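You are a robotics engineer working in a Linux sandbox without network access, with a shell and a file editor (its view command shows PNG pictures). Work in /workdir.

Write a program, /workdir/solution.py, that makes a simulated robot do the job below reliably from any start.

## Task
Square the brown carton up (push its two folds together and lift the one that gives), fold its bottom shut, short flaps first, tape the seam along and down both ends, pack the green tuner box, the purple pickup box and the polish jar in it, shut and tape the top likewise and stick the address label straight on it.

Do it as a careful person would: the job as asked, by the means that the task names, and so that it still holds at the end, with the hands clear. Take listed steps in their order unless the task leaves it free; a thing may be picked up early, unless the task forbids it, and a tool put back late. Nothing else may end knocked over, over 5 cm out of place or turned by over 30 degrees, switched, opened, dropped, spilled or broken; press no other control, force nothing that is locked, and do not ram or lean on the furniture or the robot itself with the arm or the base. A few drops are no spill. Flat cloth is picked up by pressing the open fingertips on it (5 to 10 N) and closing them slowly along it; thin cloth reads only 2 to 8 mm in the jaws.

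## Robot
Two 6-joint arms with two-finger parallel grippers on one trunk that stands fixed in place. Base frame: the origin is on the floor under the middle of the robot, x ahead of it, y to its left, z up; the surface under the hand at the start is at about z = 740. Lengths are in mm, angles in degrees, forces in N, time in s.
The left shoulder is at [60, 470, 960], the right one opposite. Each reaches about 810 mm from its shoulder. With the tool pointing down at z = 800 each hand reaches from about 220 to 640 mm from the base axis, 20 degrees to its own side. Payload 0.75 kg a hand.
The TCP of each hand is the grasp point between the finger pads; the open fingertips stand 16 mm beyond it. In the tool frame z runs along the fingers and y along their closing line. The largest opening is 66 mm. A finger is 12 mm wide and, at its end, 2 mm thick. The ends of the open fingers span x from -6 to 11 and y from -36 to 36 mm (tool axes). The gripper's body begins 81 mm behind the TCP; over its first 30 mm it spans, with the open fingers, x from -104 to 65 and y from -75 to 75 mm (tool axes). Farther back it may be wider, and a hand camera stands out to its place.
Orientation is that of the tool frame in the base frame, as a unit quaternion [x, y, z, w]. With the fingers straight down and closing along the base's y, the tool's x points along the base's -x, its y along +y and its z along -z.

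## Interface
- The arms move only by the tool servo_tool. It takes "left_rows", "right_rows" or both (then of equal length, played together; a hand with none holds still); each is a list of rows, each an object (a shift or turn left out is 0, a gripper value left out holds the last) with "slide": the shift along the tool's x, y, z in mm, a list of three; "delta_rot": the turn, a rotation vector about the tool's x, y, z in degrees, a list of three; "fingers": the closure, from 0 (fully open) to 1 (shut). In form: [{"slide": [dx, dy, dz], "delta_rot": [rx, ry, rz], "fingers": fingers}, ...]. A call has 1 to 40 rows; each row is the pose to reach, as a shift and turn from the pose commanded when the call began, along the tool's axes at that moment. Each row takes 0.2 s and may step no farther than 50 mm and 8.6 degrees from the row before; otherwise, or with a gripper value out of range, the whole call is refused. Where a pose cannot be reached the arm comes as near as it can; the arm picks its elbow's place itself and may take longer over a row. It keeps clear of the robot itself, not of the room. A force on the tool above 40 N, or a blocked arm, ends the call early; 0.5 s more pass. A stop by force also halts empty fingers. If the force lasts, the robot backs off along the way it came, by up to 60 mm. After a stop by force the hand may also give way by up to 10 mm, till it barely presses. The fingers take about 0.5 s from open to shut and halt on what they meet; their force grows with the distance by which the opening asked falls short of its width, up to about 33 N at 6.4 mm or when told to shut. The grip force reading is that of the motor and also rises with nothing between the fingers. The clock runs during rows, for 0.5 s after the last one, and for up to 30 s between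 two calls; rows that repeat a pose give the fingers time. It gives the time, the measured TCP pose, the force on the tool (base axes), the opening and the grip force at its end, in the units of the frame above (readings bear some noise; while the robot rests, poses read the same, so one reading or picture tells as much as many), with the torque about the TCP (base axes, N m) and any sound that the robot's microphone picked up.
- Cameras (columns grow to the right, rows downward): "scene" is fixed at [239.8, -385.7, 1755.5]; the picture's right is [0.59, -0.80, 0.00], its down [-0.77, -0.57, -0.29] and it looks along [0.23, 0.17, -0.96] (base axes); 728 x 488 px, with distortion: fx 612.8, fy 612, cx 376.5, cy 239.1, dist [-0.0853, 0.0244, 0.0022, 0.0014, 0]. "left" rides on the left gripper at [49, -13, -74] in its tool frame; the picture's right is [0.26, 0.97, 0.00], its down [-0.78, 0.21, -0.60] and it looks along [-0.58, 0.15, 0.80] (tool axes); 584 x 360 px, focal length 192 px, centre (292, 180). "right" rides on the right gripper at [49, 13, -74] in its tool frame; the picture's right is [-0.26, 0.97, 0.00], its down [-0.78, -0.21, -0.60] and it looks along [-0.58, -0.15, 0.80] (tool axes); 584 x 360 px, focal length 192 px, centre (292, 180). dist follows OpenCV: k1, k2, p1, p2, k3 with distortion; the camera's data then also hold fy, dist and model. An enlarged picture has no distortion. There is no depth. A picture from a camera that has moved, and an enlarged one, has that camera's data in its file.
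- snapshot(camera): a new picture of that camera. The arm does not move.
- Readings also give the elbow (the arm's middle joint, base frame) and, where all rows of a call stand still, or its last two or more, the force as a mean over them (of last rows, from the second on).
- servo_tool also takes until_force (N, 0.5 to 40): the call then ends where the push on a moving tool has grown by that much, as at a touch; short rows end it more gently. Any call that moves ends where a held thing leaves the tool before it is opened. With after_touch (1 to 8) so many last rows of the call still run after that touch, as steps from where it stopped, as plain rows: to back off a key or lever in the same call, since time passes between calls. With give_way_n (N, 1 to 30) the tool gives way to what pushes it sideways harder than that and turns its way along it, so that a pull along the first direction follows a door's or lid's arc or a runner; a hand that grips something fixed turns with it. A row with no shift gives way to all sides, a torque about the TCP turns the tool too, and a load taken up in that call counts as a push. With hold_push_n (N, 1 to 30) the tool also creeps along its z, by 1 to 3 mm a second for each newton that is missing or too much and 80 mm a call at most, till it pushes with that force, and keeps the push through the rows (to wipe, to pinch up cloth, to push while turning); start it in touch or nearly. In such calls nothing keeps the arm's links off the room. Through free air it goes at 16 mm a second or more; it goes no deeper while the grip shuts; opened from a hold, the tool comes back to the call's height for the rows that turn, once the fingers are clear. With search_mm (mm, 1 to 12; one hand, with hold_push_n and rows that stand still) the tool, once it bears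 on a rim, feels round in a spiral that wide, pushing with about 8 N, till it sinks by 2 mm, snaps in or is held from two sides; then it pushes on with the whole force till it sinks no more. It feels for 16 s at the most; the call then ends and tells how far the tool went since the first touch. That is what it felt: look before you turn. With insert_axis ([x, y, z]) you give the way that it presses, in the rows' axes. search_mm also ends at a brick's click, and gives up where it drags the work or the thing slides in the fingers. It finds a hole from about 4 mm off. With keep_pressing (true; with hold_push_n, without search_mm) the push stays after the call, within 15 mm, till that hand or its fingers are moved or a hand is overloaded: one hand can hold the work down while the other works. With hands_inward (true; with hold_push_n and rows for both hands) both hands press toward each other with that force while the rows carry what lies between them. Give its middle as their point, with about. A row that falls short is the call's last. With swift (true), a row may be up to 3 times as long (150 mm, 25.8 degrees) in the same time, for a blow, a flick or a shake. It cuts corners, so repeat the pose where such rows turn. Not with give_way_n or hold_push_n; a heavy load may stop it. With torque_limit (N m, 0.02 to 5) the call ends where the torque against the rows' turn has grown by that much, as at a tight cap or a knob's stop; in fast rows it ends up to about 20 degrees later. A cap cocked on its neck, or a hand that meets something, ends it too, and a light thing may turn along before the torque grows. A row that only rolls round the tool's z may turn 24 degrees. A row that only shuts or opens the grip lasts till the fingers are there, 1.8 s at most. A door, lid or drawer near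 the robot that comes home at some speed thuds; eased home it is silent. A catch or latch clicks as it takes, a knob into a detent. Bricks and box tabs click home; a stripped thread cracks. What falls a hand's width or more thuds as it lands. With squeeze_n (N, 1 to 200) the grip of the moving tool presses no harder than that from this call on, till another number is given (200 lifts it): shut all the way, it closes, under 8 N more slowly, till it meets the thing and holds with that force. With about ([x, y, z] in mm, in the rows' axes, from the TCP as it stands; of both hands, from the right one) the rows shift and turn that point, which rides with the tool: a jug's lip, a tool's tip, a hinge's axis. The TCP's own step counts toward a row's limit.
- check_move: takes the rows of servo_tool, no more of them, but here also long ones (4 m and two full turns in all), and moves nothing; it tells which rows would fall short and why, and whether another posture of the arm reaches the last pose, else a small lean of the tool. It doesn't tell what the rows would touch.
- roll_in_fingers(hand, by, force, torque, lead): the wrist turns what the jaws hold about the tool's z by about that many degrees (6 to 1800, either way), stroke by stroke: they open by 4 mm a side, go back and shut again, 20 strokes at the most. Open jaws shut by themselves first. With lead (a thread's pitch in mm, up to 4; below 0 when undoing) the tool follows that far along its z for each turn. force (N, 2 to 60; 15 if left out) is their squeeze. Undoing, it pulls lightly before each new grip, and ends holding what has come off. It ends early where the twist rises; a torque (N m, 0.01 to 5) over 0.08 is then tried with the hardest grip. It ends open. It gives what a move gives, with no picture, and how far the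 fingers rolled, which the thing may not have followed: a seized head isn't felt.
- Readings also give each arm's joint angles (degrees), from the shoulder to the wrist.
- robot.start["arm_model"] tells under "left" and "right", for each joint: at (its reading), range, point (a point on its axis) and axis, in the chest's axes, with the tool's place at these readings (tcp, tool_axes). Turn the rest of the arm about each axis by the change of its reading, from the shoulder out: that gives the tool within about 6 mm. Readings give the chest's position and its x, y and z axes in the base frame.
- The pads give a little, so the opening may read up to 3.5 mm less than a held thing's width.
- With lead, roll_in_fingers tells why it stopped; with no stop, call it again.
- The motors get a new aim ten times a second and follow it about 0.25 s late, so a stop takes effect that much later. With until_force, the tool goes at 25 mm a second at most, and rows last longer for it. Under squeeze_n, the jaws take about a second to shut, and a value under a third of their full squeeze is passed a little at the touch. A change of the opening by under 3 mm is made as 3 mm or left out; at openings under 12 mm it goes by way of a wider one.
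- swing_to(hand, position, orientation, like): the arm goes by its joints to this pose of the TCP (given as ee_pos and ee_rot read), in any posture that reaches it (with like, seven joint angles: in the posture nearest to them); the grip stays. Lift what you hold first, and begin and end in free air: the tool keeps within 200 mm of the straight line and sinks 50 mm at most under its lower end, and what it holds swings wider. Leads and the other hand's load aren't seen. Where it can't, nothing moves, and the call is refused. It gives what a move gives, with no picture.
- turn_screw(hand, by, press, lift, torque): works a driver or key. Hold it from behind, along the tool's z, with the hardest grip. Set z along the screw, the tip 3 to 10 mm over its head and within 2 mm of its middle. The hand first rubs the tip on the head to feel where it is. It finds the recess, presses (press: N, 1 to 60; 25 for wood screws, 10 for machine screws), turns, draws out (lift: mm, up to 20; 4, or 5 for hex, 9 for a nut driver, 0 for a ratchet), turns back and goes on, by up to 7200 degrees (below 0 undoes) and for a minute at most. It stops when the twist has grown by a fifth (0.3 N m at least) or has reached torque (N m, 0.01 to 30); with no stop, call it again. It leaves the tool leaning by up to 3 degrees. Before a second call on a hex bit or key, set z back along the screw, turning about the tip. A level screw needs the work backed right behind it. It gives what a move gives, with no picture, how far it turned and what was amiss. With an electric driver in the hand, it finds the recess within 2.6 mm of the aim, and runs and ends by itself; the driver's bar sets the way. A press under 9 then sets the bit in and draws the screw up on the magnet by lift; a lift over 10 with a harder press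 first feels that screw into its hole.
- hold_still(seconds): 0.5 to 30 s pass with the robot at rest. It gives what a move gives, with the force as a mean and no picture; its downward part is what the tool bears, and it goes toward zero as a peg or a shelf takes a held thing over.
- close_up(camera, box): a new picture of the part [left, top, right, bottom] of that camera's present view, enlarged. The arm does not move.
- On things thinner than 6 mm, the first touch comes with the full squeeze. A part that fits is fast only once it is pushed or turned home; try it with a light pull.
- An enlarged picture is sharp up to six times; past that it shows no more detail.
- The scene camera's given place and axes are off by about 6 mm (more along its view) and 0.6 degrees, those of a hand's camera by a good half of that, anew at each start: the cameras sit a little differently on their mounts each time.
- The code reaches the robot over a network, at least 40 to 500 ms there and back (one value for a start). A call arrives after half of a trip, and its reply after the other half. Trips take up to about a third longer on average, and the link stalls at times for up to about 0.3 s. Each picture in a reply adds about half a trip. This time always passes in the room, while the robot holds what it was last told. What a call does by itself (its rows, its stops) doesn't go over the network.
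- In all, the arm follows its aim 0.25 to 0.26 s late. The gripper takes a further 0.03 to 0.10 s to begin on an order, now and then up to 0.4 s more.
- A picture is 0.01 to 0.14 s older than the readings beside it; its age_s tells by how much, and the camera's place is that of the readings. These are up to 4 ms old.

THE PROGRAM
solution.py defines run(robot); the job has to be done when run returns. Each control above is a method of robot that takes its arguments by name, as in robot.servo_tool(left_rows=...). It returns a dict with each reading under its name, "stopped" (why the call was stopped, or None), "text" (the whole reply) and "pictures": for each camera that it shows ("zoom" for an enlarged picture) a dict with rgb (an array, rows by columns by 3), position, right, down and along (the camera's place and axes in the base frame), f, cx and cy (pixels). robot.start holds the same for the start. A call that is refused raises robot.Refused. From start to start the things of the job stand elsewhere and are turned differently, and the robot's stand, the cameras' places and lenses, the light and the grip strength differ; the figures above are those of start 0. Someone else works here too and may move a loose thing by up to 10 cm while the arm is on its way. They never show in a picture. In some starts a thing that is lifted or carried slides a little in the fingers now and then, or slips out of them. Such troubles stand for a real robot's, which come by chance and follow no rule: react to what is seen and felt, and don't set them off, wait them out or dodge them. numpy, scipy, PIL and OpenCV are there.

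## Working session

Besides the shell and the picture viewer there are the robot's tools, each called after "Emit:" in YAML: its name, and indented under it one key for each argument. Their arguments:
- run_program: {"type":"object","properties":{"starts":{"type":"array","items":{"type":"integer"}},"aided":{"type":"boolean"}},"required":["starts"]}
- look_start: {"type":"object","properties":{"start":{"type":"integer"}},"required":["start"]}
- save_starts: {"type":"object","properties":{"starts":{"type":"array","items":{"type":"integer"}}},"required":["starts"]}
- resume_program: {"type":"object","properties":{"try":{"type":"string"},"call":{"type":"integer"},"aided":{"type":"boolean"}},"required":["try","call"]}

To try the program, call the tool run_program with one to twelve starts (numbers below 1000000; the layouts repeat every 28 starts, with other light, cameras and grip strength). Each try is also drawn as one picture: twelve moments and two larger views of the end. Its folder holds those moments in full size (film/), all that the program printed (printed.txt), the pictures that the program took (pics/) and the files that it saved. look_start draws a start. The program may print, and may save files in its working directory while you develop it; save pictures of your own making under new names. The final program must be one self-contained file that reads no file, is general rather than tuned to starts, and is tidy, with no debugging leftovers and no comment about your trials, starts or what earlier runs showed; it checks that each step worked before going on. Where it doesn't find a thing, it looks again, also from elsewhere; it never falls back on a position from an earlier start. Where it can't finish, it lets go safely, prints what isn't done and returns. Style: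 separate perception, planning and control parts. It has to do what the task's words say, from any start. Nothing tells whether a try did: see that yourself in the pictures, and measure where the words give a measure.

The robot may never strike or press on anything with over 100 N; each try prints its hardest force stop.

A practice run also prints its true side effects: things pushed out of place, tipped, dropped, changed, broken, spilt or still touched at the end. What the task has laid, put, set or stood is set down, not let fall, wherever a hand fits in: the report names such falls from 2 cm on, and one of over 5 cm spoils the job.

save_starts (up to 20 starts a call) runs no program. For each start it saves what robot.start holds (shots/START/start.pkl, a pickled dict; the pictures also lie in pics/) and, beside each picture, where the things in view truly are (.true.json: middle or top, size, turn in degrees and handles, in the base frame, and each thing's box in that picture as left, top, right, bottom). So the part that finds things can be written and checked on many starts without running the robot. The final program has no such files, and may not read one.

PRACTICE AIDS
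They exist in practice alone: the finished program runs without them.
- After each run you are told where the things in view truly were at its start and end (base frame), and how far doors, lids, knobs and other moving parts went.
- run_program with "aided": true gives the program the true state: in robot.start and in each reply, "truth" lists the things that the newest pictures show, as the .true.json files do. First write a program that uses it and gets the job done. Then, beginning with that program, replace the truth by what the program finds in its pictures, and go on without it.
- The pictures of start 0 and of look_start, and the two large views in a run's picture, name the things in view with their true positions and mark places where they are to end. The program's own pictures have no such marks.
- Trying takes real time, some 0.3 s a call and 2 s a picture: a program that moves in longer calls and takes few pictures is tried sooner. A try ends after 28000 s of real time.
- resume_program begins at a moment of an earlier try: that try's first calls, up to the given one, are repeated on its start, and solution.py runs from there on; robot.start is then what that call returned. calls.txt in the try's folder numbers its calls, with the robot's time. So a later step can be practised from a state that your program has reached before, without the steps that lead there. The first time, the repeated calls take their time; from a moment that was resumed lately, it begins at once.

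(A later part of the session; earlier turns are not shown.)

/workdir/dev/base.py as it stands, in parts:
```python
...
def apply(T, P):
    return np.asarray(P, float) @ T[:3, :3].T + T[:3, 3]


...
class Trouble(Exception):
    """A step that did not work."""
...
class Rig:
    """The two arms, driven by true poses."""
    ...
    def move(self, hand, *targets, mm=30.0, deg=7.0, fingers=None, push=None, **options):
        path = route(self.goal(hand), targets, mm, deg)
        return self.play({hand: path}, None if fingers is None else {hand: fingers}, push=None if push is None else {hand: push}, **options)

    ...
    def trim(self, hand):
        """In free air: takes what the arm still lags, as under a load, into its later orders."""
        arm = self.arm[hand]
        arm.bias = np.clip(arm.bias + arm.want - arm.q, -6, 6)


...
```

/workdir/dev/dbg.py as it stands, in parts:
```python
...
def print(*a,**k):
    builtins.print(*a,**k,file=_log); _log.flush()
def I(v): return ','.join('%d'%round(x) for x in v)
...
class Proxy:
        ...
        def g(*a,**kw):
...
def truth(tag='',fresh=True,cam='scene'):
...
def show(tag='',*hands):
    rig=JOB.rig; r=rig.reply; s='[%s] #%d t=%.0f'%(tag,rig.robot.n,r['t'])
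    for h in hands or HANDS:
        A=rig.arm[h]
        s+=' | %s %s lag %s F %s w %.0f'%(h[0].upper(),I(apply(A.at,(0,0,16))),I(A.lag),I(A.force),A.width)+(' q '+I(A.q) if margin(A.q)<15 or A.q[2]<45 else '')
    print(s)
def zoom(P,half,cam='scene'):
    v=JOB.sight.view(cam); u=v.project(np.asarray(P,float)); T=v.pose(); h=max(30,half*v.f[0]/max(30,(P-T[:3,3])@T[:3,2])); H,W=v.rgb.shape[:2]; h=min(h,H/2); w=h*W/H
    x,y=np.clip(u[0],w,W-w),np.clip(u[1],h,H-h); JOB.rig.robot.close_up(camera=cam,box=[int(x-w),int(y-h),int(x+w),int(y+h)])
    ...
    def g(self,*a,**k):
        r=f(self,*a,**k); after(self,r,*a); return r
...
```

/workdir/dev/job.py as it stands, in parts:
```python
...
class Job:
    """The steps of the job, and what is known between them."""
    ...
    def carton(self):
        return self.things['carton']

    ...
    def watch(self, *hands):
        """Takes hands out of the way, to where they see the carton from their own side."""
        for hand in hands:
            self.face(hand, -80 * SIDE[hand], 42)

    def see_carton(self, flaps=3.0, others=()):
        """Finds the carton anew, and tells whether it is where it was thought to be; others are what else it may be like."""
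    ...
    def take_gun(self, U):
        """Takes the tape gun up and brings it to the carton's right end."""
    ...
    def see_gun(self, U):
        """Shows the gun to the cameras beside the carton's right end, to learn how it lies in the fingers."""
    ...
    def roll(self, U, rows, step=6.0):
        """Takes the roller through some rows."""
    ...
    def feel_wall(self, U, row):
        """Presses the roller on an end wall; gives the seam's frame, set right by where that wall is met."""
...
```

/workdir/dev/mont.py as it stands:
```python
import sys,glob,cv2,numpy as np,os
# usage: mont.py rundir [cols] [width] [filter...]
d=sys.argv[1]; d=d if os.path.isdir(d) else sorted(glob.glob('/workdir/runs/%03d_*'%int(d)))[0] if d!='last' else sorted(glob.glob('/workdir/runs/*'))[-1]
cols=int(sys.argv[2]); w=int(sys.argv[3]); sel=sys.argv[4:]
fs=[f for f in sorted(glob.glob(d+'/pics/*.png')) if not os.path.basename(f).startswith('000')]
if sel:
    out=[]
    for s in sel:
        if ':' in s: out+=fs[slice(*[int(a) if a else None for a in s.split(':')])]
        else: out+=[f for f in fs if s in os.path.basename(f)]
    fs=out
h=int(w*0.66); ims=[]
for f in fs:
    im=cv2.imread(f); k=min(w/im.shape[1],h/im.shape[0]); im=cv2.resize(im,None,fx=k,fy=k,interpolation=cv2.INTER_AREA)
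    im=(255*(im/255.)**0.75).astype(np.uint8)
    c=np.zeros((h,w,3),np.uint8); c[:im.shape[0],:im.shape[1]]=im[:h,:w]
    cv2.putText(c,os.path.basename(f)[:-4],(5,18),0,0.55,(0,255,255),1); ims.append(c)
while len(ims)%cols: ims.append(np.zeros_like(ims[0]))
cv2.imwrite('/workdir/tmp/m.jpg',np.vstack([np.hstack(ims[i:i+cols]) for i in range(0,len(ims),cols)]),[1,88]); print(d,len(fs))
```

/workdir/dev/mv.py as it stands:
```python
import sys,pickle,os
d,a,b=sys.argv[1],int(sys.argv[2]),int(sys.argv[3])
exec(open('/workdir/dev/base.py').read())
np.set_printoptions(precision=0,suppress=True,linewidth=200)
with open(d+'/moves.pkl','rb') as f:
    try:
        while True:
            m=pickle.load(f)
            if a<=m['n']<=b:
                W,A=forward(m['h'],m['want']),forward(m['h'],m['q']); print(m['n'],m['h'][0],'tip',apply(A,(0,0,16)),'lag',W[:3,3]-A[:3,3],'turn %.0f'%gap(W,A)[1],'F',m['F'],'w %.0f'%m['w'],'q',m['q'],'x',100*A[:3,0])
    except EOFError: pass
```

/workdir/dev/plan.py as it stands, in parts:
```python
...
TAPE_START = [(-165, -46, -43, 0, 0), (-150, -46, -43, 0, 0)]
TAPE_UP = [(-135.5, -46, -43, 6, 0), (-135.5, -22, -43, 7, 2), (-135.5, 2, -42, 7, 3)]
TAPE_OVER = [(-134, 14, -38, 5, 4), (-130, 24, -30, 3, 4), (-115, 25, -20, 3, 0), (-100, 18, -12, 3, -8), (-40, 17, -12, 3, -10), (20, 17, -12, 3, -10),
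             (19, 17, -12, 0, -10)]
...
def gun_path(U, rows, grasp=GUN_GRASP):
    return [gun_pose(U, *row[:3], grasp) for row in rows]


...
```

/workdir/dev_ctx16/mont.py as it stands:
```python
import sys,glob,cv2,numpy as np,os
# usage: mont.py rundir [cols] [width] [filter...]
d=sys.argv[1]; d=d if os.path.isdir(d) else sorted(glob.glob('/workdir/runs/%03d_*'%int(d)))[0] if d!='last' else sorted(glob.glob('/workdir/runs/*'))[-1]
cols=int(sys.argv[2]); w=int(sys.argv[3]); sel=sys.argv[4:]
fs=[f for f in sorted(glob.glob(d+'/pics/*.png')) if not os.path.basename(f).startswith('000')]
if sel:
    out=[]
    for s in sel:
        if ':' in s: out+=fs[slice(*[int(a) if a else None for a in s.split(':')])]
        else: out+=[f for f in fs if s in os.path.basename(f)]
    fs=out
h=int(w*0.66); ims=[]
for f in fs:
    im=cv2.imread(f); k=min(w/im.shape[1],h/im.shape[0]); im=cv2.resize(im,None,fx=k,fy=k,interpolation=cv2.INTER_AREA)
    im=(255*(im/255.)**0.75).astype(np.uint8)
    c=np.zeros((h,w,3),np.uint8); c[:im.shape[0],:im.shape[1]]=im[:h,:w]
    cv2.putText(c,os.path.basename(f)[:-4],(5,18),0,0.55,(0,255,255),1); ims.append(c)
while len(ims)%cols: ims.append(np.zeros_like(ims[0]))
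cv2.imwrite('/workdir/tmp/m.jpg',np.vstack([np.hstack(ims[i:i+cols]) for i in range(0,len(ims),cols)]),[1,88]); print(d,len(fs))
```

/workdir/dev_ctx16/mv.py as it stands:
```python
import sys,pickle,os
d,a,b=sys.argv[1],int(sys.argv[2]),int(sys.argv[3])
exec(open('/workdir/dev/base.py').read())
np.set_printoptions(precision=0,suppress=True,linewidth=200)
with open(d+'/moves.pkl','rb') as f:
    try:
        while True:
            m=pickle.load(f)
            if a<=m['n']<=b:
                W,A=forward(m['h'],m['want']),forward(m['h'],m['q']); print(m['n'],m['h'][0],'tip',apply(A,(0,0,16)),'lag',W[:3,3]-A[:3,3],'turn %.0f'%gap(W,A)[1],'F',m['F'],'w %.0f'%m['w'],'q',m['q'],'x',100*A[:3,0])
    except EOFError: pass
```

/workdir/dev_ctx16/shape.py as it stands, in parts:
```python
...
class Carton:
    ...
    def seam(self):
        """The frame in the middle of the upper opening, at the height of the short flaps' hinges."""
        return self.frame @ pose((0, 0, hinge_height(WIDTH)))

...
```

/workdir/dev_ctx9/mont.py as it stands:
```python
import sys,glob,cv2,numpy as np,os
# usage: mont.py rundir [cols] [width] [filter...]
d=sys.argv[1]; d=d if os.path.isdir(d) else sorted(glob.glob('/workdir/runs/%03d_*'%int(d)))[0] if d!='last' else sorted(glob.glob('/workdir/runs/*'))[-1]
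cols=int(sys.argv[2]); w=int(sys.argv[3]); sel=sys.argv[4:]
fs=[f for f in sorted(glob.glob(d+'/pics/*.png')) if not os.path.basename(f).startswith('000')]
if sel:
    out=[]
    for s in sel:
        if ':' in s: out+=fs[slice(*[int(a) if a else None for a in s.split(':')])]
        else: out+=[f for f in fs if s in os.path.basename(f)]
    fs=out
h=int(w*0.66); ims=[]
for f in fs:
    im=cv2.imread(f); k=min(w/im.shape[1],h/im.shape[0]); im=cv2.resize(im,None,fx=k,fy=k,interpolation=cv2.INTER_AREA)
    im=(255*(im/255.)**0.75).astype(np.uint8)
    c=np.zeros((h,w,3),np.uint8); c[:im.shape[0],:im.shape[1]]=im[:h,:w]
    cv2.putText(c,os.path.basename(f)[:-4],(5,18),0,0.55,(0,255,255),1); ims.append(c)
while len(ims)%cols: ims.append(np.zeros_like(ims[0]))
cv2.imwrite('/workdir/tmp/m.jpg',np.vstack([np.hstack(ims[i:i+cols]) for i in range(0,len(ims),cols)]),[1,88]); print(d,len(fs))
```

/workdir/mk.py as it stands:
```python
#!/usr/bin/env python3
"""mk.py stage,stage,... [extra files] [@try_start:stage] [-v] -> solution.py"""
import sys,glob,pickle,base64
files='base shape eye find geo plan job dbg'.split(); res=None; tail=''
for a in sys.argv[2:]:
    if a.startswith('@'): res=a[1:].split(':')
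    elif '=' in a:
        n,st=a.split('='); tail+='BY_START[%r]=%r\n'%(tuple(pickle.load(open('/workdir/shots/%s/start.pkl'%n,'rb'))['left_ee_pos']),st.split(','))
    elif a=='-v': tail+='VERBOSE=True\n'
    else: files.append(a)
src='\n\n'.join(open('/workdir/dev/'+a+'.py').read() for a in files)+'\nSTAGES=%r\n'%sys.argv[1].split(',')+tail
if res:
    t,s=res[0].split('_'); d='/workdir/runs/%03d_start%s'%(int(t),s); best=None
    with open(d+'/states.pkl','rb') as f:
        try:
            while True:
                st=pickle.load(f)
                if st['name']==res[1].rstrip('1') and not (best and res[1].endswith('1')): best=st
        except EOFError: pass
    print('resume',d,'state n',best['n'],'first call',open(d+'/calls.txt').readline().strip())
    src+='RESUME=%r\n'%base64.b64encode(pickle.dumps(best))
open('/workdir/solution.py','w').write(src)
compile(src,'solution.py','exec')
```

```bash
cd /workdir; cut -c1-200 runs/087_start19/log.txt; python3 dev/mont.py runs/087_start19 3 430 zoom
```

```text
   see #223 0.89 386,-186,34,89,90,91,90,91 err 0,0,0,1
plan reach the tape gun 0 0.0
[take_gun] #230 t=424 | R 569,-431,1033 lag 1,-2,2 F -13,3,-5 w 22
     ~  C 311,-232,876 y-56.0 t90; wall 87; Blrfb 90,90,90,90; Tlrfb 0,0,-2,-
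   gunfit -3,-1,-1 0,-13,-1 0.84
  gun #236 U0 -134,1,-44 phi -43 lag -1,-1,-2 w 22
  gun #237 U0 -132,0,-44 phi -43 lag -3,0,-1 w 22
  gun #238 U0 -127,0,9 phi -44 lag -6,0,-3 w 23 rip
     ~  C 311,-232,876 y-56.0 t90; wall 87; Blrfb 90,90,90,90; Tlrfb 0,0,-2,-
      gun [529.0, -405.0, 987.0] 122.0 90 4,-4,-11
  gun #242 U0 -125,-2,22 phi -40 lag -6,1,-5 w 23 rip
     ~  C 311,-232,876 y-56.0 t90; wall 87; Blrfb 90,90,90,90; Tlrfb 0,-,-2,-
      gun [527.0, -399.0, 1009.0] 121.0 91 3,-4,-10
  gun #246 U0 -118,-3,34 phi -32 lag -6,1,-5 w 22 rip
     ~  C 311,-232,876 y-56.0 t90; wall 87; Blrfb 90,90,90,90; Tlrfb 0,-,-2,-
      gun [517.0, -384.0, 1037.0] 120.0 91 15,-3,0
  gun #250 U0 -104,-2,31 phi -22 lag -6,1,-2 w 22
     ~  C 311,-232,876 y-56.0 t90; wall 87; Blrfb 90,90,90,90; Tlrfb 0,-,-2,-
      gun [499.0, -357.0, 1053.0] 119.0 91 14,-2,2
  gun #254 U0 -91,-2,25 phi -14 lag -3,-1,-4 w 22 rip
     ~  C 311,-232,876 y-56.0 t90; wall 87; Blrfb 90,90,90,90; Tlrfb 0,-,-2,-
      gun [480.0, -333.0, 1061.0] 118.0 91 12,0,10
  gun #258 U0 -73,-1,21 phi -13 lag -3,-1,-2 w 23 rip
     ~  C 311,-232,876 y-56.0 t90; wall 87; Blrfb 90,90,90,90; Tlrfb 0,-,-2,-
      gun [468.0, -317.0, 1058.0] 121.0 90 11,-1,9
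     ~ x_over done #262 t=442 cpu 1: C 311,-232,876 y-56.0 t90; wall 87; Blrfb 90,90,90,90; Tlrfb 0,-,-2,-
runs/087_start19 6
```

View /workdir/tmp/m.jpg

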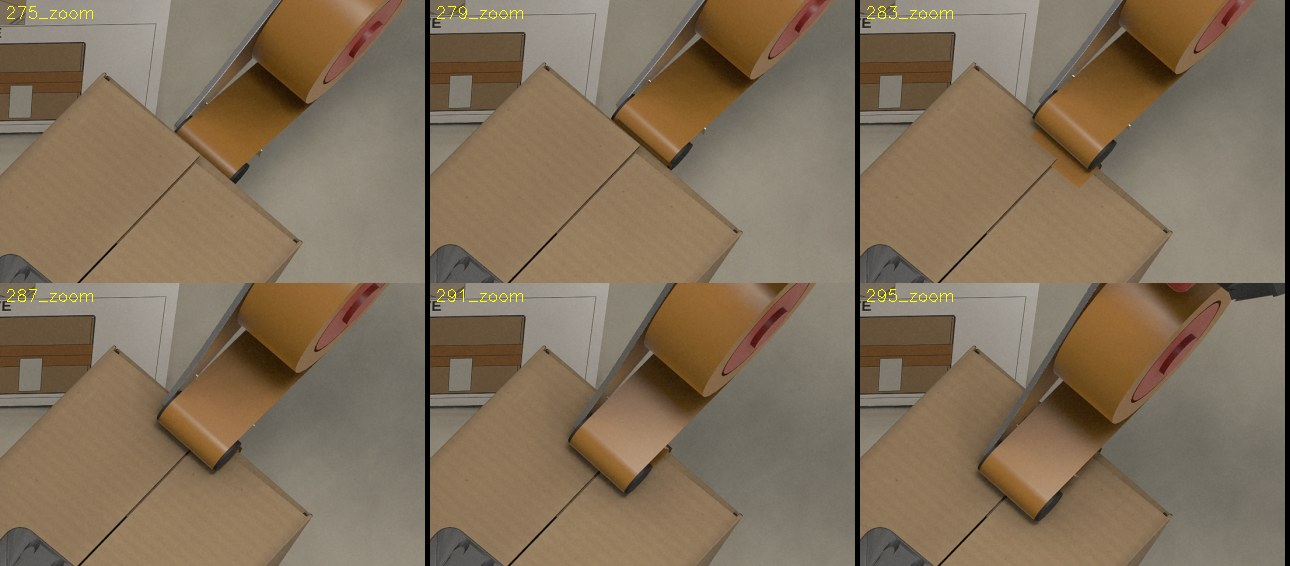

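```bash
cd /workdir; cat > dev/x.py <<'E'
def x_over(j):
    rig=j.rig
    j.watch('right'); j.see_carton()
    U=j.carton.seam
    j.take_gun(U); j.see_gun(U)
    rig.move('right', *gun_path(U, TAPE_START, j.on_gun), mm=15, push=0 * Z)
    rig.trim('right')
    j.roll(U, [(*TAPE_UP[0][:3], 0, 0)], 4)
    U = j.feel_wall(U, TAPE_UP[0])
    j.roll(U, TAPE_UP[1:], 4)
    def tr():
        truth(); g=TRUTH['red tape gun']; print('      gun',g['centre'],g.get('yaw'),g.get('tilt'),I(rig.arm['right'].force)); show()
    for rows in (TAPE_OVER[:5],TAPE_OVER[5:]):
        j.roll(U,rows); tr(); zoom(apply(U,(-60,0,30)),160)
E
./mk.py x_over x @86_19:close_flaps; sed -n 236,243p runs/086_start19/calls.txt; python3 dev/mv.py runs/086_start19 236 245
```

```text
resume /workdir/runs/086_start19 state n 219 first call 1 3.0 s servo_tool
236 428.6 s servo_tool
237 429.8 s servo_tool
238 432.8 s servo_tool
239 440.1 s servo_tool
240 441.7 s servo_tool
241 442.7 s servo_tool
242 444.9 s servo_tool
243 446.3 s servo_tool
236 r tip [ 552. -412.  977.] lag [-0. -1. -2.] turn 0 F [15. -5. -7.] w 22 q [-14.  24.  87.  58.  77. -50.] x [-89.  -7. -45.]
237 r tip [ 550. -411.  977.] lag [ 2. -2. -2.] turn 0 F [ 18. -10.  -5.] w 22 q [-14.  24.  88.  58.  77. -51.] x [-89.  -7. -45.]
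238 r tip [ 548. -407. 1030.] lag [ 3. -5. -4.] turn 2 F [  5.  -5. -11.] w 23 q [-14.  21.  83.  57.  81. -43.] x [-89.  -7. -45.]
240 l tip [ 319. -126. 1000.] lag [  7.   8. -54.] turn 6 F [ 2. -2. -6.] w 49 q [ 69.  31.  65. -12.  42.  19.] x [-41.  59. -69.]
241 l tip [ 307. -104. 1009.] lag [  6.   6. -53.] turn 7 F [  7. -16.   1.] w 49 q [ 69.  25.  74. -13.  39.  21.] x [-41.  59. -70.]
242 l tip [ 419. -138. 1012.] lag [  6.   8. -65.] turn 6 F [-13.  15.  -2.] w 0 q [ 47.  47.  48.  62.  50. -78.] x [ 10.  40. -91.]
243 l tip [ 418. -137.  960.] lag [  6.   8. -23.] turn 3 F [ 2. -2.  3.] w 0 q [ 48.  50.  48.  60.  51. -78.] x [  8.  47. -88.]
245 r tip [ 392. -176. 1109.] lag [ 6. -9. -2.] turn 3 F [ -7.  -8. -11.] w 22 q [ 41. -10.  97.   0.  54.  11.] x [-71. -36. -61.]
```

Emit:
resume_program:
  try: "086_start19"
  call: 219
  aided: true

```text
start 19: the program ran to its end; ended at 442 s after 28 calls; force stops 0; side effects: parts carton back bottom is still touched; parts carton front bottom is still touched; pc gun is still touched; pc pickup is still touched; pc tuners is still touched; pc polish is still touched; picture: runs/088_start19/film.png
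truly, at the start (base frame, mm): brown carton middle [318.0, -164.0, 742.0], turned -70.0 degrees; green tuner box middle [387.0, 226.0, 757.0], turned 53.0 degrees; brown carton inside top [276.0, -179.0, 828.0], turned -70.0 degrees; purple pickup box middle [331.0, 44.0, 759.0], turned 92.0 degrees; polish jar middle [281.0, 309.0, 761.0], turned -52.0 degrees; address label middle [410.0, 50.0, 815.0], turned -73.0 degrees; label feeder middle [467.0, 68.0, 777.0], turned -73.0 degrees; brown carton left top flap middle [390.0, -100.0, 749.0], turned to 0.0 degrees (shut 90.0, open 0.0); brown carton back wall middle [376.0, -323.0, 752.0], turned to 178.0 degrees (shut 90.0, open 0.0); brown carton left wall middle [306.0, -131.0, 749.0], turned to 2.0 degrees (shut 90.0, open 0.0); brown carton back top flap middle [464.0, -291.0, 752.0], turned to 0.0 degrees (shut 90.0, open 0.0); brown carton front top flap middle [406.0, -132.0, 742.0], turned to 0.0 degrees (shut 90.0, open 0.0); brown carton back bottom flap middle [288.0, -356.0, 752.0], turned to 0.0 degrees (shut 90.0, open 0.0); brown carton front bottom flap middle [230.0, -196.0, 742.0], turned to 0.0 degrees (shut 90.0, open 0.0); brown carton left bottom flap middle [221.0, -162.0, 749.0], turned to 0.0 degrees (shut 90.0, open 0.0); leaflet middle [698.0, -129.0, 873.0], turned -102.0 degrees
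truly, at the end (base frame, mm): brown carton middle [311.0, -232.0, 876.0], turned -56.0 degrees; green tuner box middle [6.0, -84.0, 850.0], turned 0.0 degrees; brown carton inside top [382.0, -183.0, 921.0], turned -56.0 degrees; purple pickup box middle [5.0, 79.0, 852.0], turned -179.0 degrees; polish jar middle [8.0, -4.0, 854.0], turned -51.0 degrees; address label middle [410.0, 50.0, 815.0], turned -73.0 degrees; brown carton left bottom flap middle [338.0, -121.0, 923.0], turned to 90.0 degrees (shut 90.0, open 0.0); brown carton left wall middle [315.0, -85.0, 876.0], turned to 87.7 degrees (shut 90.0, open 0.0); red tape gun middle [413.0, -239.0, 1058.0], turned 121.0 degrees; brown carton front bottom flap middle [346.0, -207.0, 927.0], turned to 90.3 degrees (shut 90.0, open 0.0); brown carton back bottom flap middle [422.0, -164.0, 927.0], turned to 90.3 degrees (shut 90.0, open 0.0); brown carton left top flap middle [315.0, -85.0, 786.0], turned to -0.3 degrees (shut 90.0, open 0.0); brown carton back wall middle [458.0, -139.0, 876.0], turned to 92.3 degrees (shut 90.0, open 0.0); brown carton right bottom flap middle [430.0, -250.0, 923.0], turned to 90.0 degrees (shut 90.0, open 0.0); brown carton front top flap middle [309.0, -233.0, 783.0], turned to -2.8 degrees (shut 90.0, open 0.0); brown carton right wall middle [453.0, -286.0, 876.0], turned to 87.7 degrees (shut 90.0, open 0.0)
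truly, parts that move: brown carton left top flap turns from 90 (shut) to 0 (open) degrees: 0 at the start, -0.3 to 0 on the way, -0.3 at the end; brown carton back wall turns from 90 (shut) to 0 (open) degrees: 178 at the start, 92.3 to 178 on the way, 92.3 at the end; brown carton left wall turns from 90 (shut) to 0 (open) degrees: 2 at the start, 2 to 87.7 on the way, 87.7 at the end; brown carton back top flap turns from 90 (shut) to 0 (open) degrees: 0 at the start, 0 to 0 on the way, 0 at the end; brown carton front top flap turns from 90 (shut) to 0 (open) degrees: 0 at the start, -2.8 to 0 on the way, -2.8 at the end; brown carton back bottom flap turns from 90 (shut) to 0 (open) degrees: 0 at the start, 0 to 90.3 on the way, 90.3 at the end; brown carton front bottom flap turns from 90 (shut) to 0 (open) degrees: 0 at the start, 0 to 90.3 on the way, 90.3 at the end; brown carton left bottom flap turns from 90 (shut) to 0 (open) degrees: 0 at the start, 0 to 90 on the way, 90 at the end
```

```bash
cd /workdir; cut -c1-200 runs/088_start19/log.txt; python3 dev/mont.py runs/088_start19 2 600 zoom
```

```text
   see #223 0.89 386,-186,34,89,90,91,90,91 err 0,0,0,1
plan reach the tape gun 0 0.0
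[take_gun] #230 t=424 | R 569,-431,1032 lag 1,-2,2 F -12,4,-6 w 22
     ~  C 311,-232,876 y-56.0 t90; wall 87; Blrfb 90,90,90,90; Tlrfb 0,0,-2,-
   gunfit -3,-1,-1 0,-13,-1 0.84
  gun #236 U0 -136,0,-44 phi -43 lag 0,0,-2 w 22
  gun #237 U0 -133,-1,-43 phi -43 lag -2,0,-3 w 22
  gun #238 U0 -128,-1,11 phi -43 lag -5,1,-5 w 23 rip rip
  gun #239 U0 -33,0,22 phi -13 lag -4,-2,-3 w 22 rip rip
     ~  C 311,-232,876 y-56.0 t90; wall 87; Blrfb 90,90,90,90; Tlrfb 0,-,-2,-
      gun [445.0, -285.0, 1060.0] 122.0 90 10,0,10
[] #240 t=438 | L 321,-115,936 lag 5,-2,-1 F 0,-2,22 w 48 | R 455,-272,1101 lag 4,-2,-3 F 10,0,10 w 22
  gun #243 U0 21,0,19 phi -13 lag 0,-3,-1 w 23 rip rip
     ~  C 311,-232,876 y-56.0 t90; wall 87; Blrfb 90,90,90,90; Tlrfb 0,-,-2,-
      gun [413.0, -239.0, 1058.0] 122.0 90 10,4,9
[] #244 t=442 | L 321,-115,936 lag 5,-2,-1 F -2,-1,23 w 48 | R 424,-227,1099 lag 2,1,-1 F 10,4,9 w 23
     ~ x_over done #247 t=442 cpu 1: C 311,-232,876 y-56.0 t90; wall 87; Blrfb 90,90,90,90; Tlrfb 0,-,-2,-
runs/088_start19 2
```

```bash
cd /workdir; grep -H -B1 "^\[fold_left" runs/079_*/log.txt runs/086_*/log.txt | grep press | sed 's/runs.//; s/.log.txt-  / /' | tr '\n' ';'; echo; for s in 44 2; do n=$(grep -m1 "^\[fold_left" runs/086_start$s/log.txt | sed 's/.*#\([0-9]*\).*/\1/'); python3 dev/mv.py runs/086_start$s $((n-4)) $((n+16)) | grep " l " | cut -c1-75; done; sed -n '/^def flap_pose/,/^def plan_high_pinch/p' dev/plan.py
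```

```text
086_start1  press l 1,-2,2 8;086_start1  press l 1,0,-1 8;086_start10  press l 2,-5,11 15;086_start18  press l 0,-2,3 8;086_start19  press l 2,-2,6 8;086_start2  press l 1,-4,1 17;086_start2  press l 1,-1,-1 8;086_start20  press l 0,-3,2 8;086_start44  press l 3,-5,12 19;086_start44  press l 2,0,0 10;
210 l tip [ 446. -101.  940.] lag [ -1.  -1. -13.] turn 2 F [ 1.  0. 17.] w
211 l tip [ 446. -100.  939.] lag [ -1.  -1. -13.] turn 1 F [-0.  3. 16.] w
212 l tip [ 446. -100.  938.] lag [ -1.  -1. -12.] turn 1 F [ 6. -7. 21.] w
213 l tip [445. -99. 935.] lag [-0. -2. -9.] turn 1 F [ 8. -9. 21.] w 40 q 
214 l tip [442. -96. 914.] lag [ 3. -5. 12.] turn 2 F [  9. -11.  20.] w 40
228 l tip [432. -84. 918.] lag [ 1. -9. 12.] turn 4 F [-3. 14. 15.] w 23 q 
229 l tip [433. -90. 933.] lag [ 1. -2.  1.] turn 2 F [-4. 16.  5.] w 4 q [
183 l tip [429. -80. 939.] lag [ -2.  -1. -12.] turn 1 F [ 6. -8. 19.] w 40
184 l tip [429. -80. 938.] lag [ -2.  -1. -12.] turn 2 F [ 4. -4. 16.] w 40
185 l tip [428. -79. 937.] lag [ -1.  -2. -10.] turn 1 F [ 2.  1. 17.] w 40
186 l tip [428. -79. 936.] lag [ -1.  -2. -10.] turn 1 F [ 7. -8. 20.] w 40
187 l tip [427. -77. 925.] lag [ 1. -4.  1.] turn 1 F [ 3. -3. 14.] w 40 q 
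202 l tip [416. -55. 917.] lag [ -2. -11.  13.] turn 3 F [ 5. -2. 16.] w 22
203 l tip [411. -64. 932.] lag [ 4. -2.  2.] turn 2 F [-1.  5.  9.] w 3 q [
def flap_pose(H, grasp, angle, turn, opening=CARD, height=62.0):
    """A hand astride a flap, the outer fingertip on it; grasp gives the place along the hinge, the lean along it and the roll."""
    along, lean, roll = grasp
    turned = H[:3, :3] @ rot(X, -turn)
    return fingertip_pose(on_flap(H, angle, height, along) + opening / 2 * turned[:, 1],
                          turned @ rot(Y, lean) @ aim(-Z, Y) @ rz(roll), -turned[:, 2])


def fold_stages(pinched, end):
    """Rows of flap angle, hand's turn, opening and height that go on from a pinch: the jaws open, and one finger pushes."""
    first = [(pinched + 2, pinched, 0, 62), (pinched + 4, pinched - 2, 15, 61), (pinched + 6, pinched - 5, 25, 60)]
    return first + [(a, np.interp(a, (pinched + 9, 88), (pinched - 9, 0)), np.interp(a - pinched, (9, 22), (35, 56)), 58)
                    for a in np.linspace(pinched + 9, end, 10)]


def flap_block(carton, side, angle=0.0, depth=80.0):
    """A long flap, with the room on its outer side to this depth."""
    return Block(carton.hinge(side) @ pose(R=rot(X, -angle)) @ pose((0, (CARD - depth) / 2, FLAP / 2)), (LENGTH - 3, depth, FLAP))


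def short_fold_cost(carton, grasp, blocks):
    H = carton.hinge('right')
    path = [flap_pose(H, grasp, 0, 0, height=107)] + [flap_pose(H, grasp, a, a) for a in (0, 16, 32, 48)]
    path += [flap_pose(H, grasp, *row) for row in fold_stages(48, SHORT_FOLD)[3::2]]
    return (strain('right', path) + shortfall(clearance(path[3:], [flap_block(carton, s) for s in ('front', 'back')], 56), 10, 3)
            + shortfall(clearance(path, blocks, 30), 30, 10) + abs(grasp[1]) / 60)


SHORT_FOLD = 104.0
SHORT_GRASPS = [(along, lean, roll) for along in (-20, -10, 0, 10, 20) for lean in (-15, 0, 15) for roll in (0, 180)]
BACK_GRASPS = [(90, lean, 180) for lean in (42, 45, 48)]
FRONT_GRASPS = [(-x, -lean, 0, 0) for x, lean in ((99, 34), (97, 38), (95, 42))]
FROM_ABOVE, FROM_NEAR, FROM_THE_END = vec(0, 0, 73), vec(0, 0, 56), vec(-50, 0, 12)
LEVERED, PINCH_FOLD = 24.0, 55.0

# A long flap that leans in by a degree or two bars the short ones.
SPREADING = [(a, a, CARD, 62) for a in (0, -6, -12, -12, -6, -1)]

# From a pinch to pressing a long flap flat, in rows of the flap's angle, the hand's turn and the opening.
FLATTENING = [(56, 56, CARD), (61, 60, CARD), (62, 56, 8), (63, 49, 13), (64, 42, 18), (66, 34, 24), (68, 26, 30), (71, 18, 37),
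              (75, 10, 43), (79, 3, 46)]
TILTING = [(83, -3, 48), (87, -9, 48), (91, -14, 48)]
SHUTTING = [(91, -14, 39), (91, -14, 30), (91, -13, 21), (91, -9, 12), (91, -4, 5), (91, 0, 0)]
STRADDLING = [(83, 0, 48), (87, 0, 48), (91, 0, 48)]
SURFACE = 5.75


def body_block(carton):
    return Block(carton.seam @ pose((0, 0, SURFACE - 54)), (247, 177, 108))


def crease_torque(angle, length):
    """About what it takes, in N mm, to hold a flap of this length at an angle."""
    return (0.44 * np.maximum(angle, 0) + 5.6 * np.clip(angle / 10, 0, 1)) * length / 20


def lever_pose(H, grasp, turn, opening=22.0):
    """A hand astride the foot of the back flap, its inner fingertip on the left short flap."""
    return flap_pose(H @ pose((0, 20, -9)), grasp, 0, turn, -opening, 0)


def left_push(H, grasp, angle, radius=39.0, opening=40.0):
    """The inner fingertip on the outside of the left short flap, while the outer one passes outside the back flap."""
    return shifted(lever_pose(H, grasp, 0, opening), H[:3, :3] @ (ry(-angle) @ vec(6, 0.75 * opening - 24.25, radius) - ry(-100) @ vec(6, 0, 39)))


def low_pinch(H, grasp, angle, opening=CARD, back=0.0):
    """The left hand on the foot of the back flap; or with its outer finger lifted off that, and drawn back."""
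    T = flap_pose(H, grasp, angle, angle, height=4) @ pose((0, 0, -back))
    return shifted(T, ((CARD - opening) / 3 + min(back / 3, 8)) * H[:3, :3] @ rot(X, -angle) @ Y)


def back_flap_path(carton, grasp):
    """The outline of the left hand's way as it folds the left flap and the back flap."""
    H = carton.hinge('back')
    return ([flap_pose(H, grasp, 0, 0)] + [left_push(H, grasp, a, 62, 66) for a in (-20, 65)] + [left_push(H, grasp, a) for a in (15, 100)]
            + [low_pinch(H, grasp, *row) for row in ((LEVERED,), (PINCH_FOLD,), (PINCH_FOLD, 26, 60))])


def back_flap_cost(carton, grasp, blocks):
    path = back_flap_path(carton, grasp)
    body = np.vstack([apply(T, BODY) for T in path])
    return (strain('left', path[:1] + route(path[0], path[1:], 80, 16)) + shortfall(clearance(path, blocks + [TOP], 30), 25, 6) + (grasp[1] - 42) / 10
            + shortfall(min(b.distance(body).min() for b in (body_block(carton), flap_block(carton, 'front'))), 6, 0))


def high_pinch(H, grasp, angle, turn, opening=CARD):
    """A hand astride a long flap; the last of the grasp's values tells how far it swivels as it turns back."""
    P = pose(on_flap(H, angle, 60, grasp[0]))
    return P @ pose(R=rz(grasp[3] * np.clip(1 - turn / 50, 0, 1))) @ inv(P) @ flap_pose(H, grasp[:3], angle, turn, opening, 60)


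def front_flap_path(carton, grasp):
    """The outline of the left hand's way as it folds the front flap; it ends with a fingertip on either side of the seam."""
    return [high_pinch(carton.hinge('front'), grasp, *row) for row in [(a, a) for a in range(0, 60, 12)] + FLATTENING[1::2] + STRADDLING[-1:]]


def front_flap_cost(carton, grasp, blocks):
    path = front_flap_path(carton, grasp)
    return (strain('left', [shifted(path[0], carton.hinge('front')[:3, :3] @ FROM_THE_END)] + path)
            + shortfall(clearance(path, blocks + [TOP], 48), 25, 6) - grasp[1] / 100)


def plan_front_pinch(carton, blocks):
    """The right hand's grasp on the upright front flap."""
    H = carton.hinge('front')

    def cost(grasp):
        path = [flap_pose(H, grasp, 0, 0, height=135)] + [flap_pose(H, grasp, *row) for row in SPREADING[::2]]
        return strain('right', path) + shortfall(clearance(path, blocks, 46), 40, 10) + abs(grasp[0]) / 300 + abs(grasp[1]) / 100

    return best([(along, lean, roll) for along in (0, 30, 55) for lean in (0, 15, 30) for roll in (0, 180)], cost, 'take the front flap', 12)


BACK_HOLDS = [(-105, 30, 180), (-105, 15, 180), (-80, 15, 180), (-30, -30, 180), (-30, -45, 180)]


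def holding_cost(carton, grasp, blocks):
    """The right hand holds the carton by its back flap, in line with the push on the left one."""
    path = [flap_pose(carton.hinge('back'), grasp, 0, 0, height=height) for height in (120, 62)]
    return strain('right', path) + shortfall(clearance(path, blocks, 46), 40, 10)


def pin_path(carton, pin):
    """The right hand's shut fingers push the right short flap down."""
    return [reaching(carton.seam, (*pin[:2], z), pin[2:]) for z in (110, 40, -5)]


def plan_pin(carton, blocks):
    flaps = [flap_block(carton, 'front')] + [flap_block(carton, 'back', a) for a in (0, 45, 90)]

    def cost(pin):
        path = pin_path(carton, pin)
        return (strain('right', path) + shortfall(clearance(line(path[0], path[2], 25), flaps, 0), 16, 3)
                + shortfall(clearance(path, blocks + [TOP], 0), 30, 10) + (-83 - pin[0]) / 40 + abs(pin[3] - 45) / 50)

    return best([(x, y, azimuth, down, roll) for x in (-83, -90) for y in (30, 40) for azimuth in (-20, -10, 0, 10)
                 for down in (30, 36, 42) for roll in (0, 180)], cost, 'hold the short flap down', 8)


def plan_high_pinch(carton, pin, blocks):
```

```bash
cd /workdir; cat > dev/x.py <<'E'
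_fb=Job.fold_back
def fb(self,*a):
    p=Rig.play
    def play(g,paths,*b,**k):
        r=p(g,paths,*b,**k); show('play',*paths); truth(); zoom(self.carton.seam[:3,3],170); return r
    Rig.play=play
    try: _fb(self,*a)
    finally: Rig.play=p
    raise Trouble('enough')
Job.fold_back=fb
E
./mk.py close_flaps x @86_10:stand_up
```

```text
resume /workdir/runs/086_start10 state n 147 first call 1 2.7 s servo_tool
```

Emit:
resume_program:
  try: "086_start10"
  call: 147
  aided: true

```text
start 10: the program ran to its end; ended at 411 s after 103 calls; force stops 0; side effects: parts carton back is still touched; parts carton back bottom is still touched; parts carton right bottom is still touched; pc pickup is still touched; pc tuners is still touched; pc polish is still touched; picture: runs/089_start10/film.png
truly, at the start (base frame, mm): brown carton middle [427.0, -159.0, 742.0], turned -72.0 degrees; green tuner box middle [531.0, 81.0, 757.0], turned -4.0 degrees; brown carton inside top [385.0, -173.0, 828.0], turned -72.0 degrees; purple pickup box middle [401.0, 140.0, 759.0], turned 166.0 degrees; polish jar middle [440.0, 247.0, 761.0], turned 124.0 degrees; address label middle [507.0, 205.0, 815.0], turned -96.0 degrees; brown carton left bottom flap middle [331.0, -154.0, 749.0], turned to 0.0 degrees (shut 90.0, open 0.0); brown carton left wall middle [416.0, -126.0, 749.0], turned to 2.0 degrees (shut 90.0, open 0.0); brown carton front bottom flap middle [338.0, -189.0, 742.0], turned to 0.0 degrees (shut 90.0, open 0.0); brown carton left top flap middle [502.0, -98.0, 749.0], turned to 0.0 degrees (shut 90.0, open 0.0); brown carton front top flap middle [517.0, -130.0, 742.0], turned to 0.0 degrees (shut 90.0, open 0.0); brown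 carton back wall middle [481.0, -320.0, 752.0], turned to 178.0 degrees (shut 90.0, open 0.0); brown carton back bottom flap middle [392.0, -350.0, 752.0], turned to 0.0 degrees (shut 90.0, open 0.0); brown carton right bottom flap middle [407.0, -382.0, 745.0], turned to -0.0 degrees (shut 90.0, open 0.0); brown carton right wall middle [492.0, -354.0, 745.0], turned to 2.0 degrees (shut 90.0, open 0.0); brown carton back top flap middle [570.0, -291.0, 752.0], turned to 0.0 degrees (shut 90.0, open 0.0)
truly, at the end (base frame, mm): brown carton middle [241.0, -192.0, 881.0], turned -74.0 degrees; green tuner box middle [9.0, 80.0, 850.0], turned 178.0 degrees; brown carton inside top [326.0, -167.0, 923.0], turned -74.0 degrees; purple pickup box middle [9.0, -84.0, 852.0], turned 0.0 degrees; polish jar middle [9.0, -2.0, 854.0], turned 124.0 degrees; address label middle [507.0, 205.0, 815.0], turned -96.0 degrees; brown carton right bottom flap middle [350.0, -245.0, 923.0], turned to 92.7 degrees (shut 90.0, open 0.0); brown carton right wall middle [360.0, -287.0, 879.0], turned to 87.7 degrees (shut 90.0, open 0.0); brown carton back bottom flap middle [409.0, -149.0, 970.0], turned to 4.0 degrees (shut 90.0, open 0.0); brown carton left bottom flap middle [303.0, -94.0, 933.0], turned to 79.6 degrees (shut 90.0, open 0.0); brown carton back wall middle [410.0, -149.0, 876.0], turned to 92.3 degrees (shut 90.0, open 0.0); brown carton left wall middle [291.0, -53.0, 879.0], turned to 87.7 degrees (shut 90.0, open 0.0); brown carton right top flap middle [358.0, -288.0, 789.0], turned to -0.9 degrees (shut 90.0, open 0.0); brown carton back top flap middle [407.0, -150.0, 783.0], turned to 1.1 degrees (shut 90.0, open 0.0); brown carton front bottom flap middle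 [243.0, -191.0, 975.0], turned to -1.0 degrees (shut 90.0, open 0.0); brown carton left top flap middle [289.0, -54.0, 789.0], turned to 0.7 degrees (shut 90.0, open 0.0)
truly, parts that move: brown carton left bottom flap turns from 90 (shut) to 0 (open) degrees: 0 at the start, -0.5 to 132.4 on the way, 79.6 at the end; brown carton left wall turns from 90 (shut) to 0 (open) degrees: 2 at the start, 2 to 135 on the way, 87.7 at the end; brown carton front bottom flap turns from 90 (shut) to 0 (open) degrees: 0 at the start, -1.8 to 1.6 on the way, -1 at the end; brown carton left top flap turns from 90 (shut) to 0 (open) degrees: 0 at the start, 0 to 1.2 on the way, 0.7 at the end; brown carton front top flap turns from 90 (shut) to 0 (open) degrees: 0 at the start, -5.6 to 1.4 on the way, 0.5 at the end; brown carton back wall turns from 90 (shut) to 0 (open) degrees: 178 at the start, 45 to 178 on the way, 92.3 at the end; brown carton back bottom flap turns from 90 (shut) to 0 (open) degrees: 0 at the start, -1.9 to 49.6 on the way, 4 at the end; brown carton right bottom flap turns from 90 (shut) to 0 (open) degrees: -0 at the start, -0.4 to 111.7 on the way, 92.7 at the end
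FAILED close_flaps Trouble('enough')
```

```bash
cd /workdir; sed -n '/press l/,$p' runs/089_start10/log.txt | cut -c1-160; python3 dev/mont.py runs/089_start10 4 380 zoom
```

```text
   press l 0,-3,-6 19
[fold_left] #190 t=369 | L 427,-79,933 lag 0,-3,-6 F 6,-9,22 w 40
     ~  C 320,-239,878 y-61.0 t90; wall 87; Blrfb 85,49,-1,-1
   follow #197 0.67 377,-178,24,87,100,-1,50,0 err -2,0,-1,0
   press r 4,-1,1 7
   follow #202 0.75 378,-176,26,87,100,-1,100,0 err -1,2,1,0
[pin_right] #202 t=379 | R 371,-268,918 lag 4,-1,1 F 2,1,9 w 0
     ~  C 297,-212,877 y-65.0 t89; wall 87; Blrfb 131,109,-1,-1; Tlrfb 1,0,1,0
[play] #204 t=382 | L 410,-61,914 lag 2,-11,15 F 7,-7,14 w 23
     ~  C 283,-200,876 y-66.0 t90; wall 89; Blrfb 118,111,-1,14; Tlrfb 1,0,0,-5
[play] #208 t=385 | L 410,-70,939 lag 3,-2,-5 F -2,7,19 w 3
     ~  C 290,-204,876 y-64.0 t87; wall 87; Blrfb 104,111,-1,43; Tlrfb 1,0,-5,-1
[play] #212 t=388 | R 395,-308,992 lag 2,0,2 F -10,0,-3 w 0
     ~  C 289,-207,876 y-65.0 t87; wall 87; Blrfb 97,95,-1,45; Tlrfb 0,0,-2,-1
[play] #216 t=391 | R 460,-294,983 lag 2,0,-3 F -12,2,1 w 43
     ~  C 288,-207,876 y-65.0 t87; wall 87; Blrfb 97,95,-1,46; Tlrfb 0,0,-2,-1
[play] #220 t=393 | R 452,-241,969 lag 1,0,-2 F 2,-1,4 w 43
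     ~  C 288,-207,876 y-65.0 t87; wall 87; Blrfb 96,95,-1,46; Tlrfb 0,0,-2,-1
[play] #225 t=398 | L 347,-11,959 lag 0,-1,1 F 5,-13,-3 w 26 | R 450,-242,962 lag 2,0,1 F -2,0,7 w 2
     ~  C 287,-210,876 y-67.0 t88; wall 90; Blrfb 87,86,-1,49; Tlrfb 0,0,1,-1
[play] #229 t=403 | R 414,-256,923 lag 5,3,12 F -10,0,3 w 46
     ~  C 245,-189,872 y-77.0 t89; wall 91; Blrfb 86,82,-1,25
[play] #233 t=404 | R 414,-256,923 lag 5,3,12 F -10,0,4 w 46
     ~  C 245,-189,872 y-77.0 t89; wall 91; Blrfb 86,82,-1,25
   press r 5,3,12 13
[play] #237 t=407 | R 438,-249,926 lag 3,2,3 F 12,-1,6 w 5
     ~  C 242,-191,880 y-74.0 t91; wall 87; Blrfb 79,96,-1,7; Tlrfb 0,0,0,2
[play] #241 t=408 | R 438,-249,926 lag 3,2,3 F 11,-1,5 w 3
     ~  C 242,-192,881 y-74.0 t92; wall 87; Blrfb 79,93,-1,4; Tlrfb 0,0,0,1
   press r 3,2,3 13
[play] #245 t=410 | L 346,-11,1018 lag 1,-1,2 F 1,0,-7 w 26
     ~  C 242,-192,881 y-74.0 t91; wall 87; Blrfb 79,92,-1,4; Tlrfb 0,0,0,1
[fold_back] #248 t=410 | L 346,-11,1018 lag 1,-1,2 F 1,0,-7 w 26 | R 438,-249,926 lag 3,2,3 F 10,-1,5 w 3
     ~  C 242,-192,881 y-74.0 t91; wall 87; Blrfb 79,92,-1,4; Tlrfb 0,0,0,1
FAILED close_flaps #249 Trouble('enough') fb:2599 < close_flaps:2118 < run:2508
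     ~ end C 241,-192,881 y-74.0 t91; wall 87; Blrfb 79,92,-1,4; Tlrfb 0,0,0,1
[end] #250 t=410 | L 346,-11,1018 lag 1,-1,2 F 1,0,-7 w 26 | R 438,-249,926 lag 3,2,3 F 10,-1,5 w 3
runs/089_start10 11
```

View /workdir/tmp/m.jpg

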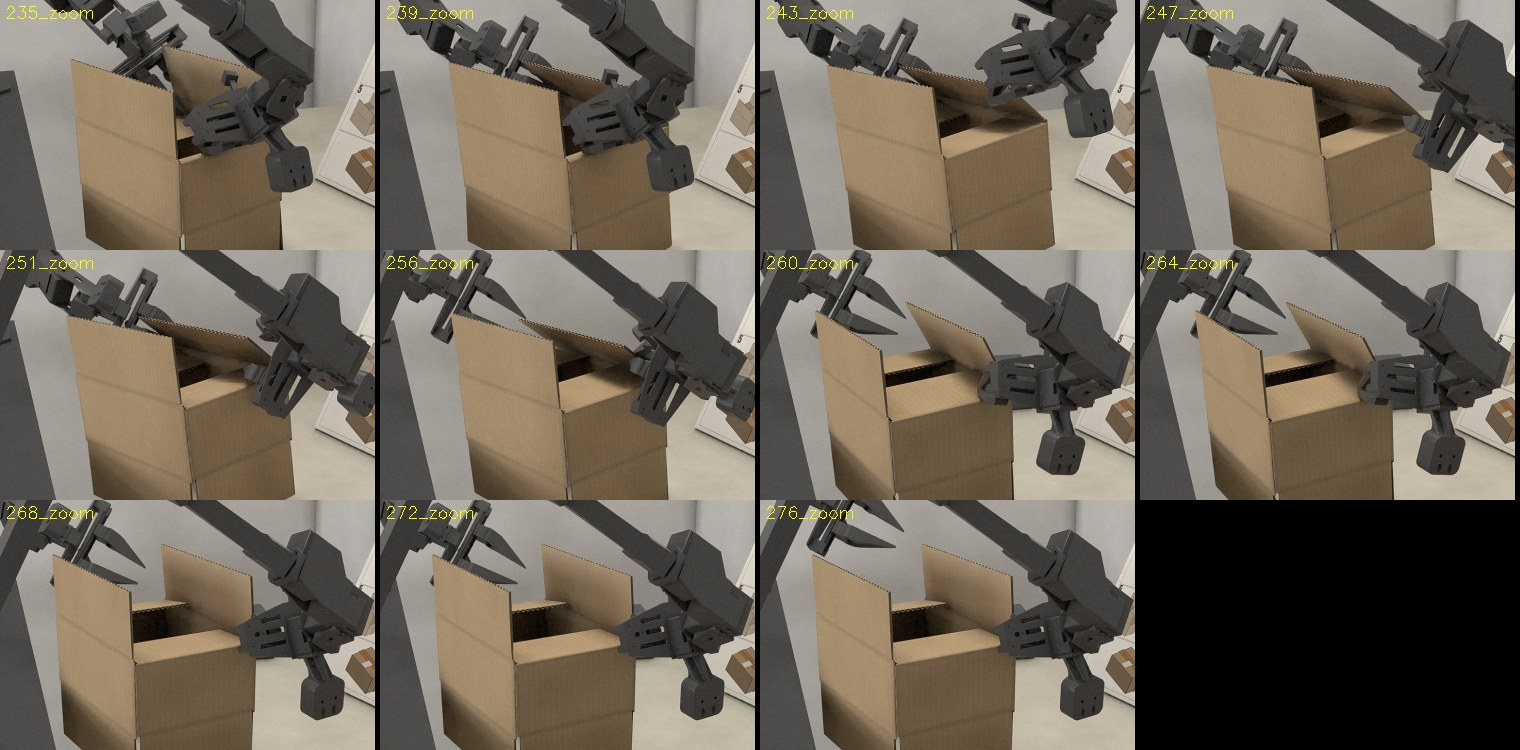

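```bash
cd /workdir; grep -h "^   !" runs/0[6-8]*/log.txt | sed 's/![0-9]*//; s/row [0-9]*/row N/; s/[0-9.]* N/X N/' | cut -c1-90 | sort | uniq -c | sort -rn | head; grep -n "left the tool" runs/07[5-9]*/log.txt runs/08*/log.txt | cut -c1-120 | head -12; sed -n '/^def label_place/,$p' dev/plan.py
```

```text
      4     stopped in rowX N (right hand): the force on the tool passed its limit at 40 N (t
      3     stopped in rowX N (right hand): the arm was blocked; the commanded pose is now t
      3     stopped in rowX N (left hand): the held thing left the tool; the commanded pose i
      3     stopped in rowX N (left hand): the force on the tool passed its limit at 40 N (th
      2     stopped in rowX N (right hand): the arm was blocked; the commanded pose is now th
      1     stopped in rowX N (right hand): the held thing left the tool; the commanded pose 
      1     stopped in rowX N (left hand): the held thing left the tool; the commanded pose 
      1     stopped in rowX N (left hand): the force on the tool passed its limit at 44 N (th
      1     stopped in rowX N (left hand): the force on the tool passed its limit at 40 N (t
      1     stopped (left hand): the force on the tool passed its limit at X N (the reading
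runs/078_start44/log.txt:4:   !36 stopped in row 5 (left hand): the held thing left the tool; the commanded pose i
runs/079_start18/log.txt:4:   !58 stopped in row 6 (left hand): the held thing left the tool; the commanded pose i
runs/079_start9/log.txt:214:   !537 stopped in row 4 (right hand): the held thing left the tool; the commanded pose 
runs/086_start44/log.txt:11:   !71 stopped in row 6 (left hand): the held thing left the tool; the commanded pose i
def label_place(carton, shift):
    return carton.seam @ pose((shift, -42, SURFACE), rz(180))


def plan_label(feeder, carton, blocks):
    """The pinch on the label, the hand's slope at the feeder and at the carton, and the label's shift from the carton's middle."""
    body = body_block(carton)

    def taking(pinch, slope):
        path = peeling_path(feeder.frame @ ON_FEEDER, pinch, slope)
        return strain('left', path) + slope / 60 + shortfall(clearance(path, blocks + [body, TOP], 30), 14, 4), slope

    def laying(pinch, slope, shift):
        path = laying_path(label_place(carton, shift), pinch, slope)
        return (strain('left', path) + shortfall(clearance(path, blocks + feeder.blocks, 0), 14, 4) + slope / 60 + shift / 60
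                + shortfall(body.distance(apply(path[4], BODY)).min(), 8, 2)), slope, shift

    def plan(pinch):
        take = min(taking(pinch, slope) for slope in (12, 18, 26, 34))
        lay = min(laying(pinch, slope, shift) for slope in LAYING_SLOPES for shift in (0, 14))
        return take[0] + lay[0] + abs(pinch[1]) / 80, pinch, take[1], *lay[1:]

    pinches = [(along, azimuth, roll) for along, azimuth in PINCHES for roll in (90, -90)]
    return best([plan(pinch) for pinch in pinches], lambda p: p[0], 'take the label', 12)[1:]


LAYING_SLOPES = (18, 26, 34, 44)
PINCHES = ((0, 20), (0, 0), (0, -20), (10, -35), (20, -50), (20, -65))


def plan_dabbing(F, laid):
    """How the right hand stands to press the label on, clear of the left one."""
    left = arm_blocks('left', postures('left', laid)[0])[2:4]

    def cost(way):
        path = [reaching(F, (12, 0, z), way) for z in (110, 0)]
        return strain('right', path) + shortfall(clearance(path, left), 25, 8) + (70 - way[1]) / 50

    return best([(180, down, roll) for down in (45, 55, 65) for roll in (0, 180)], cost, 'press the label on', 12)
```

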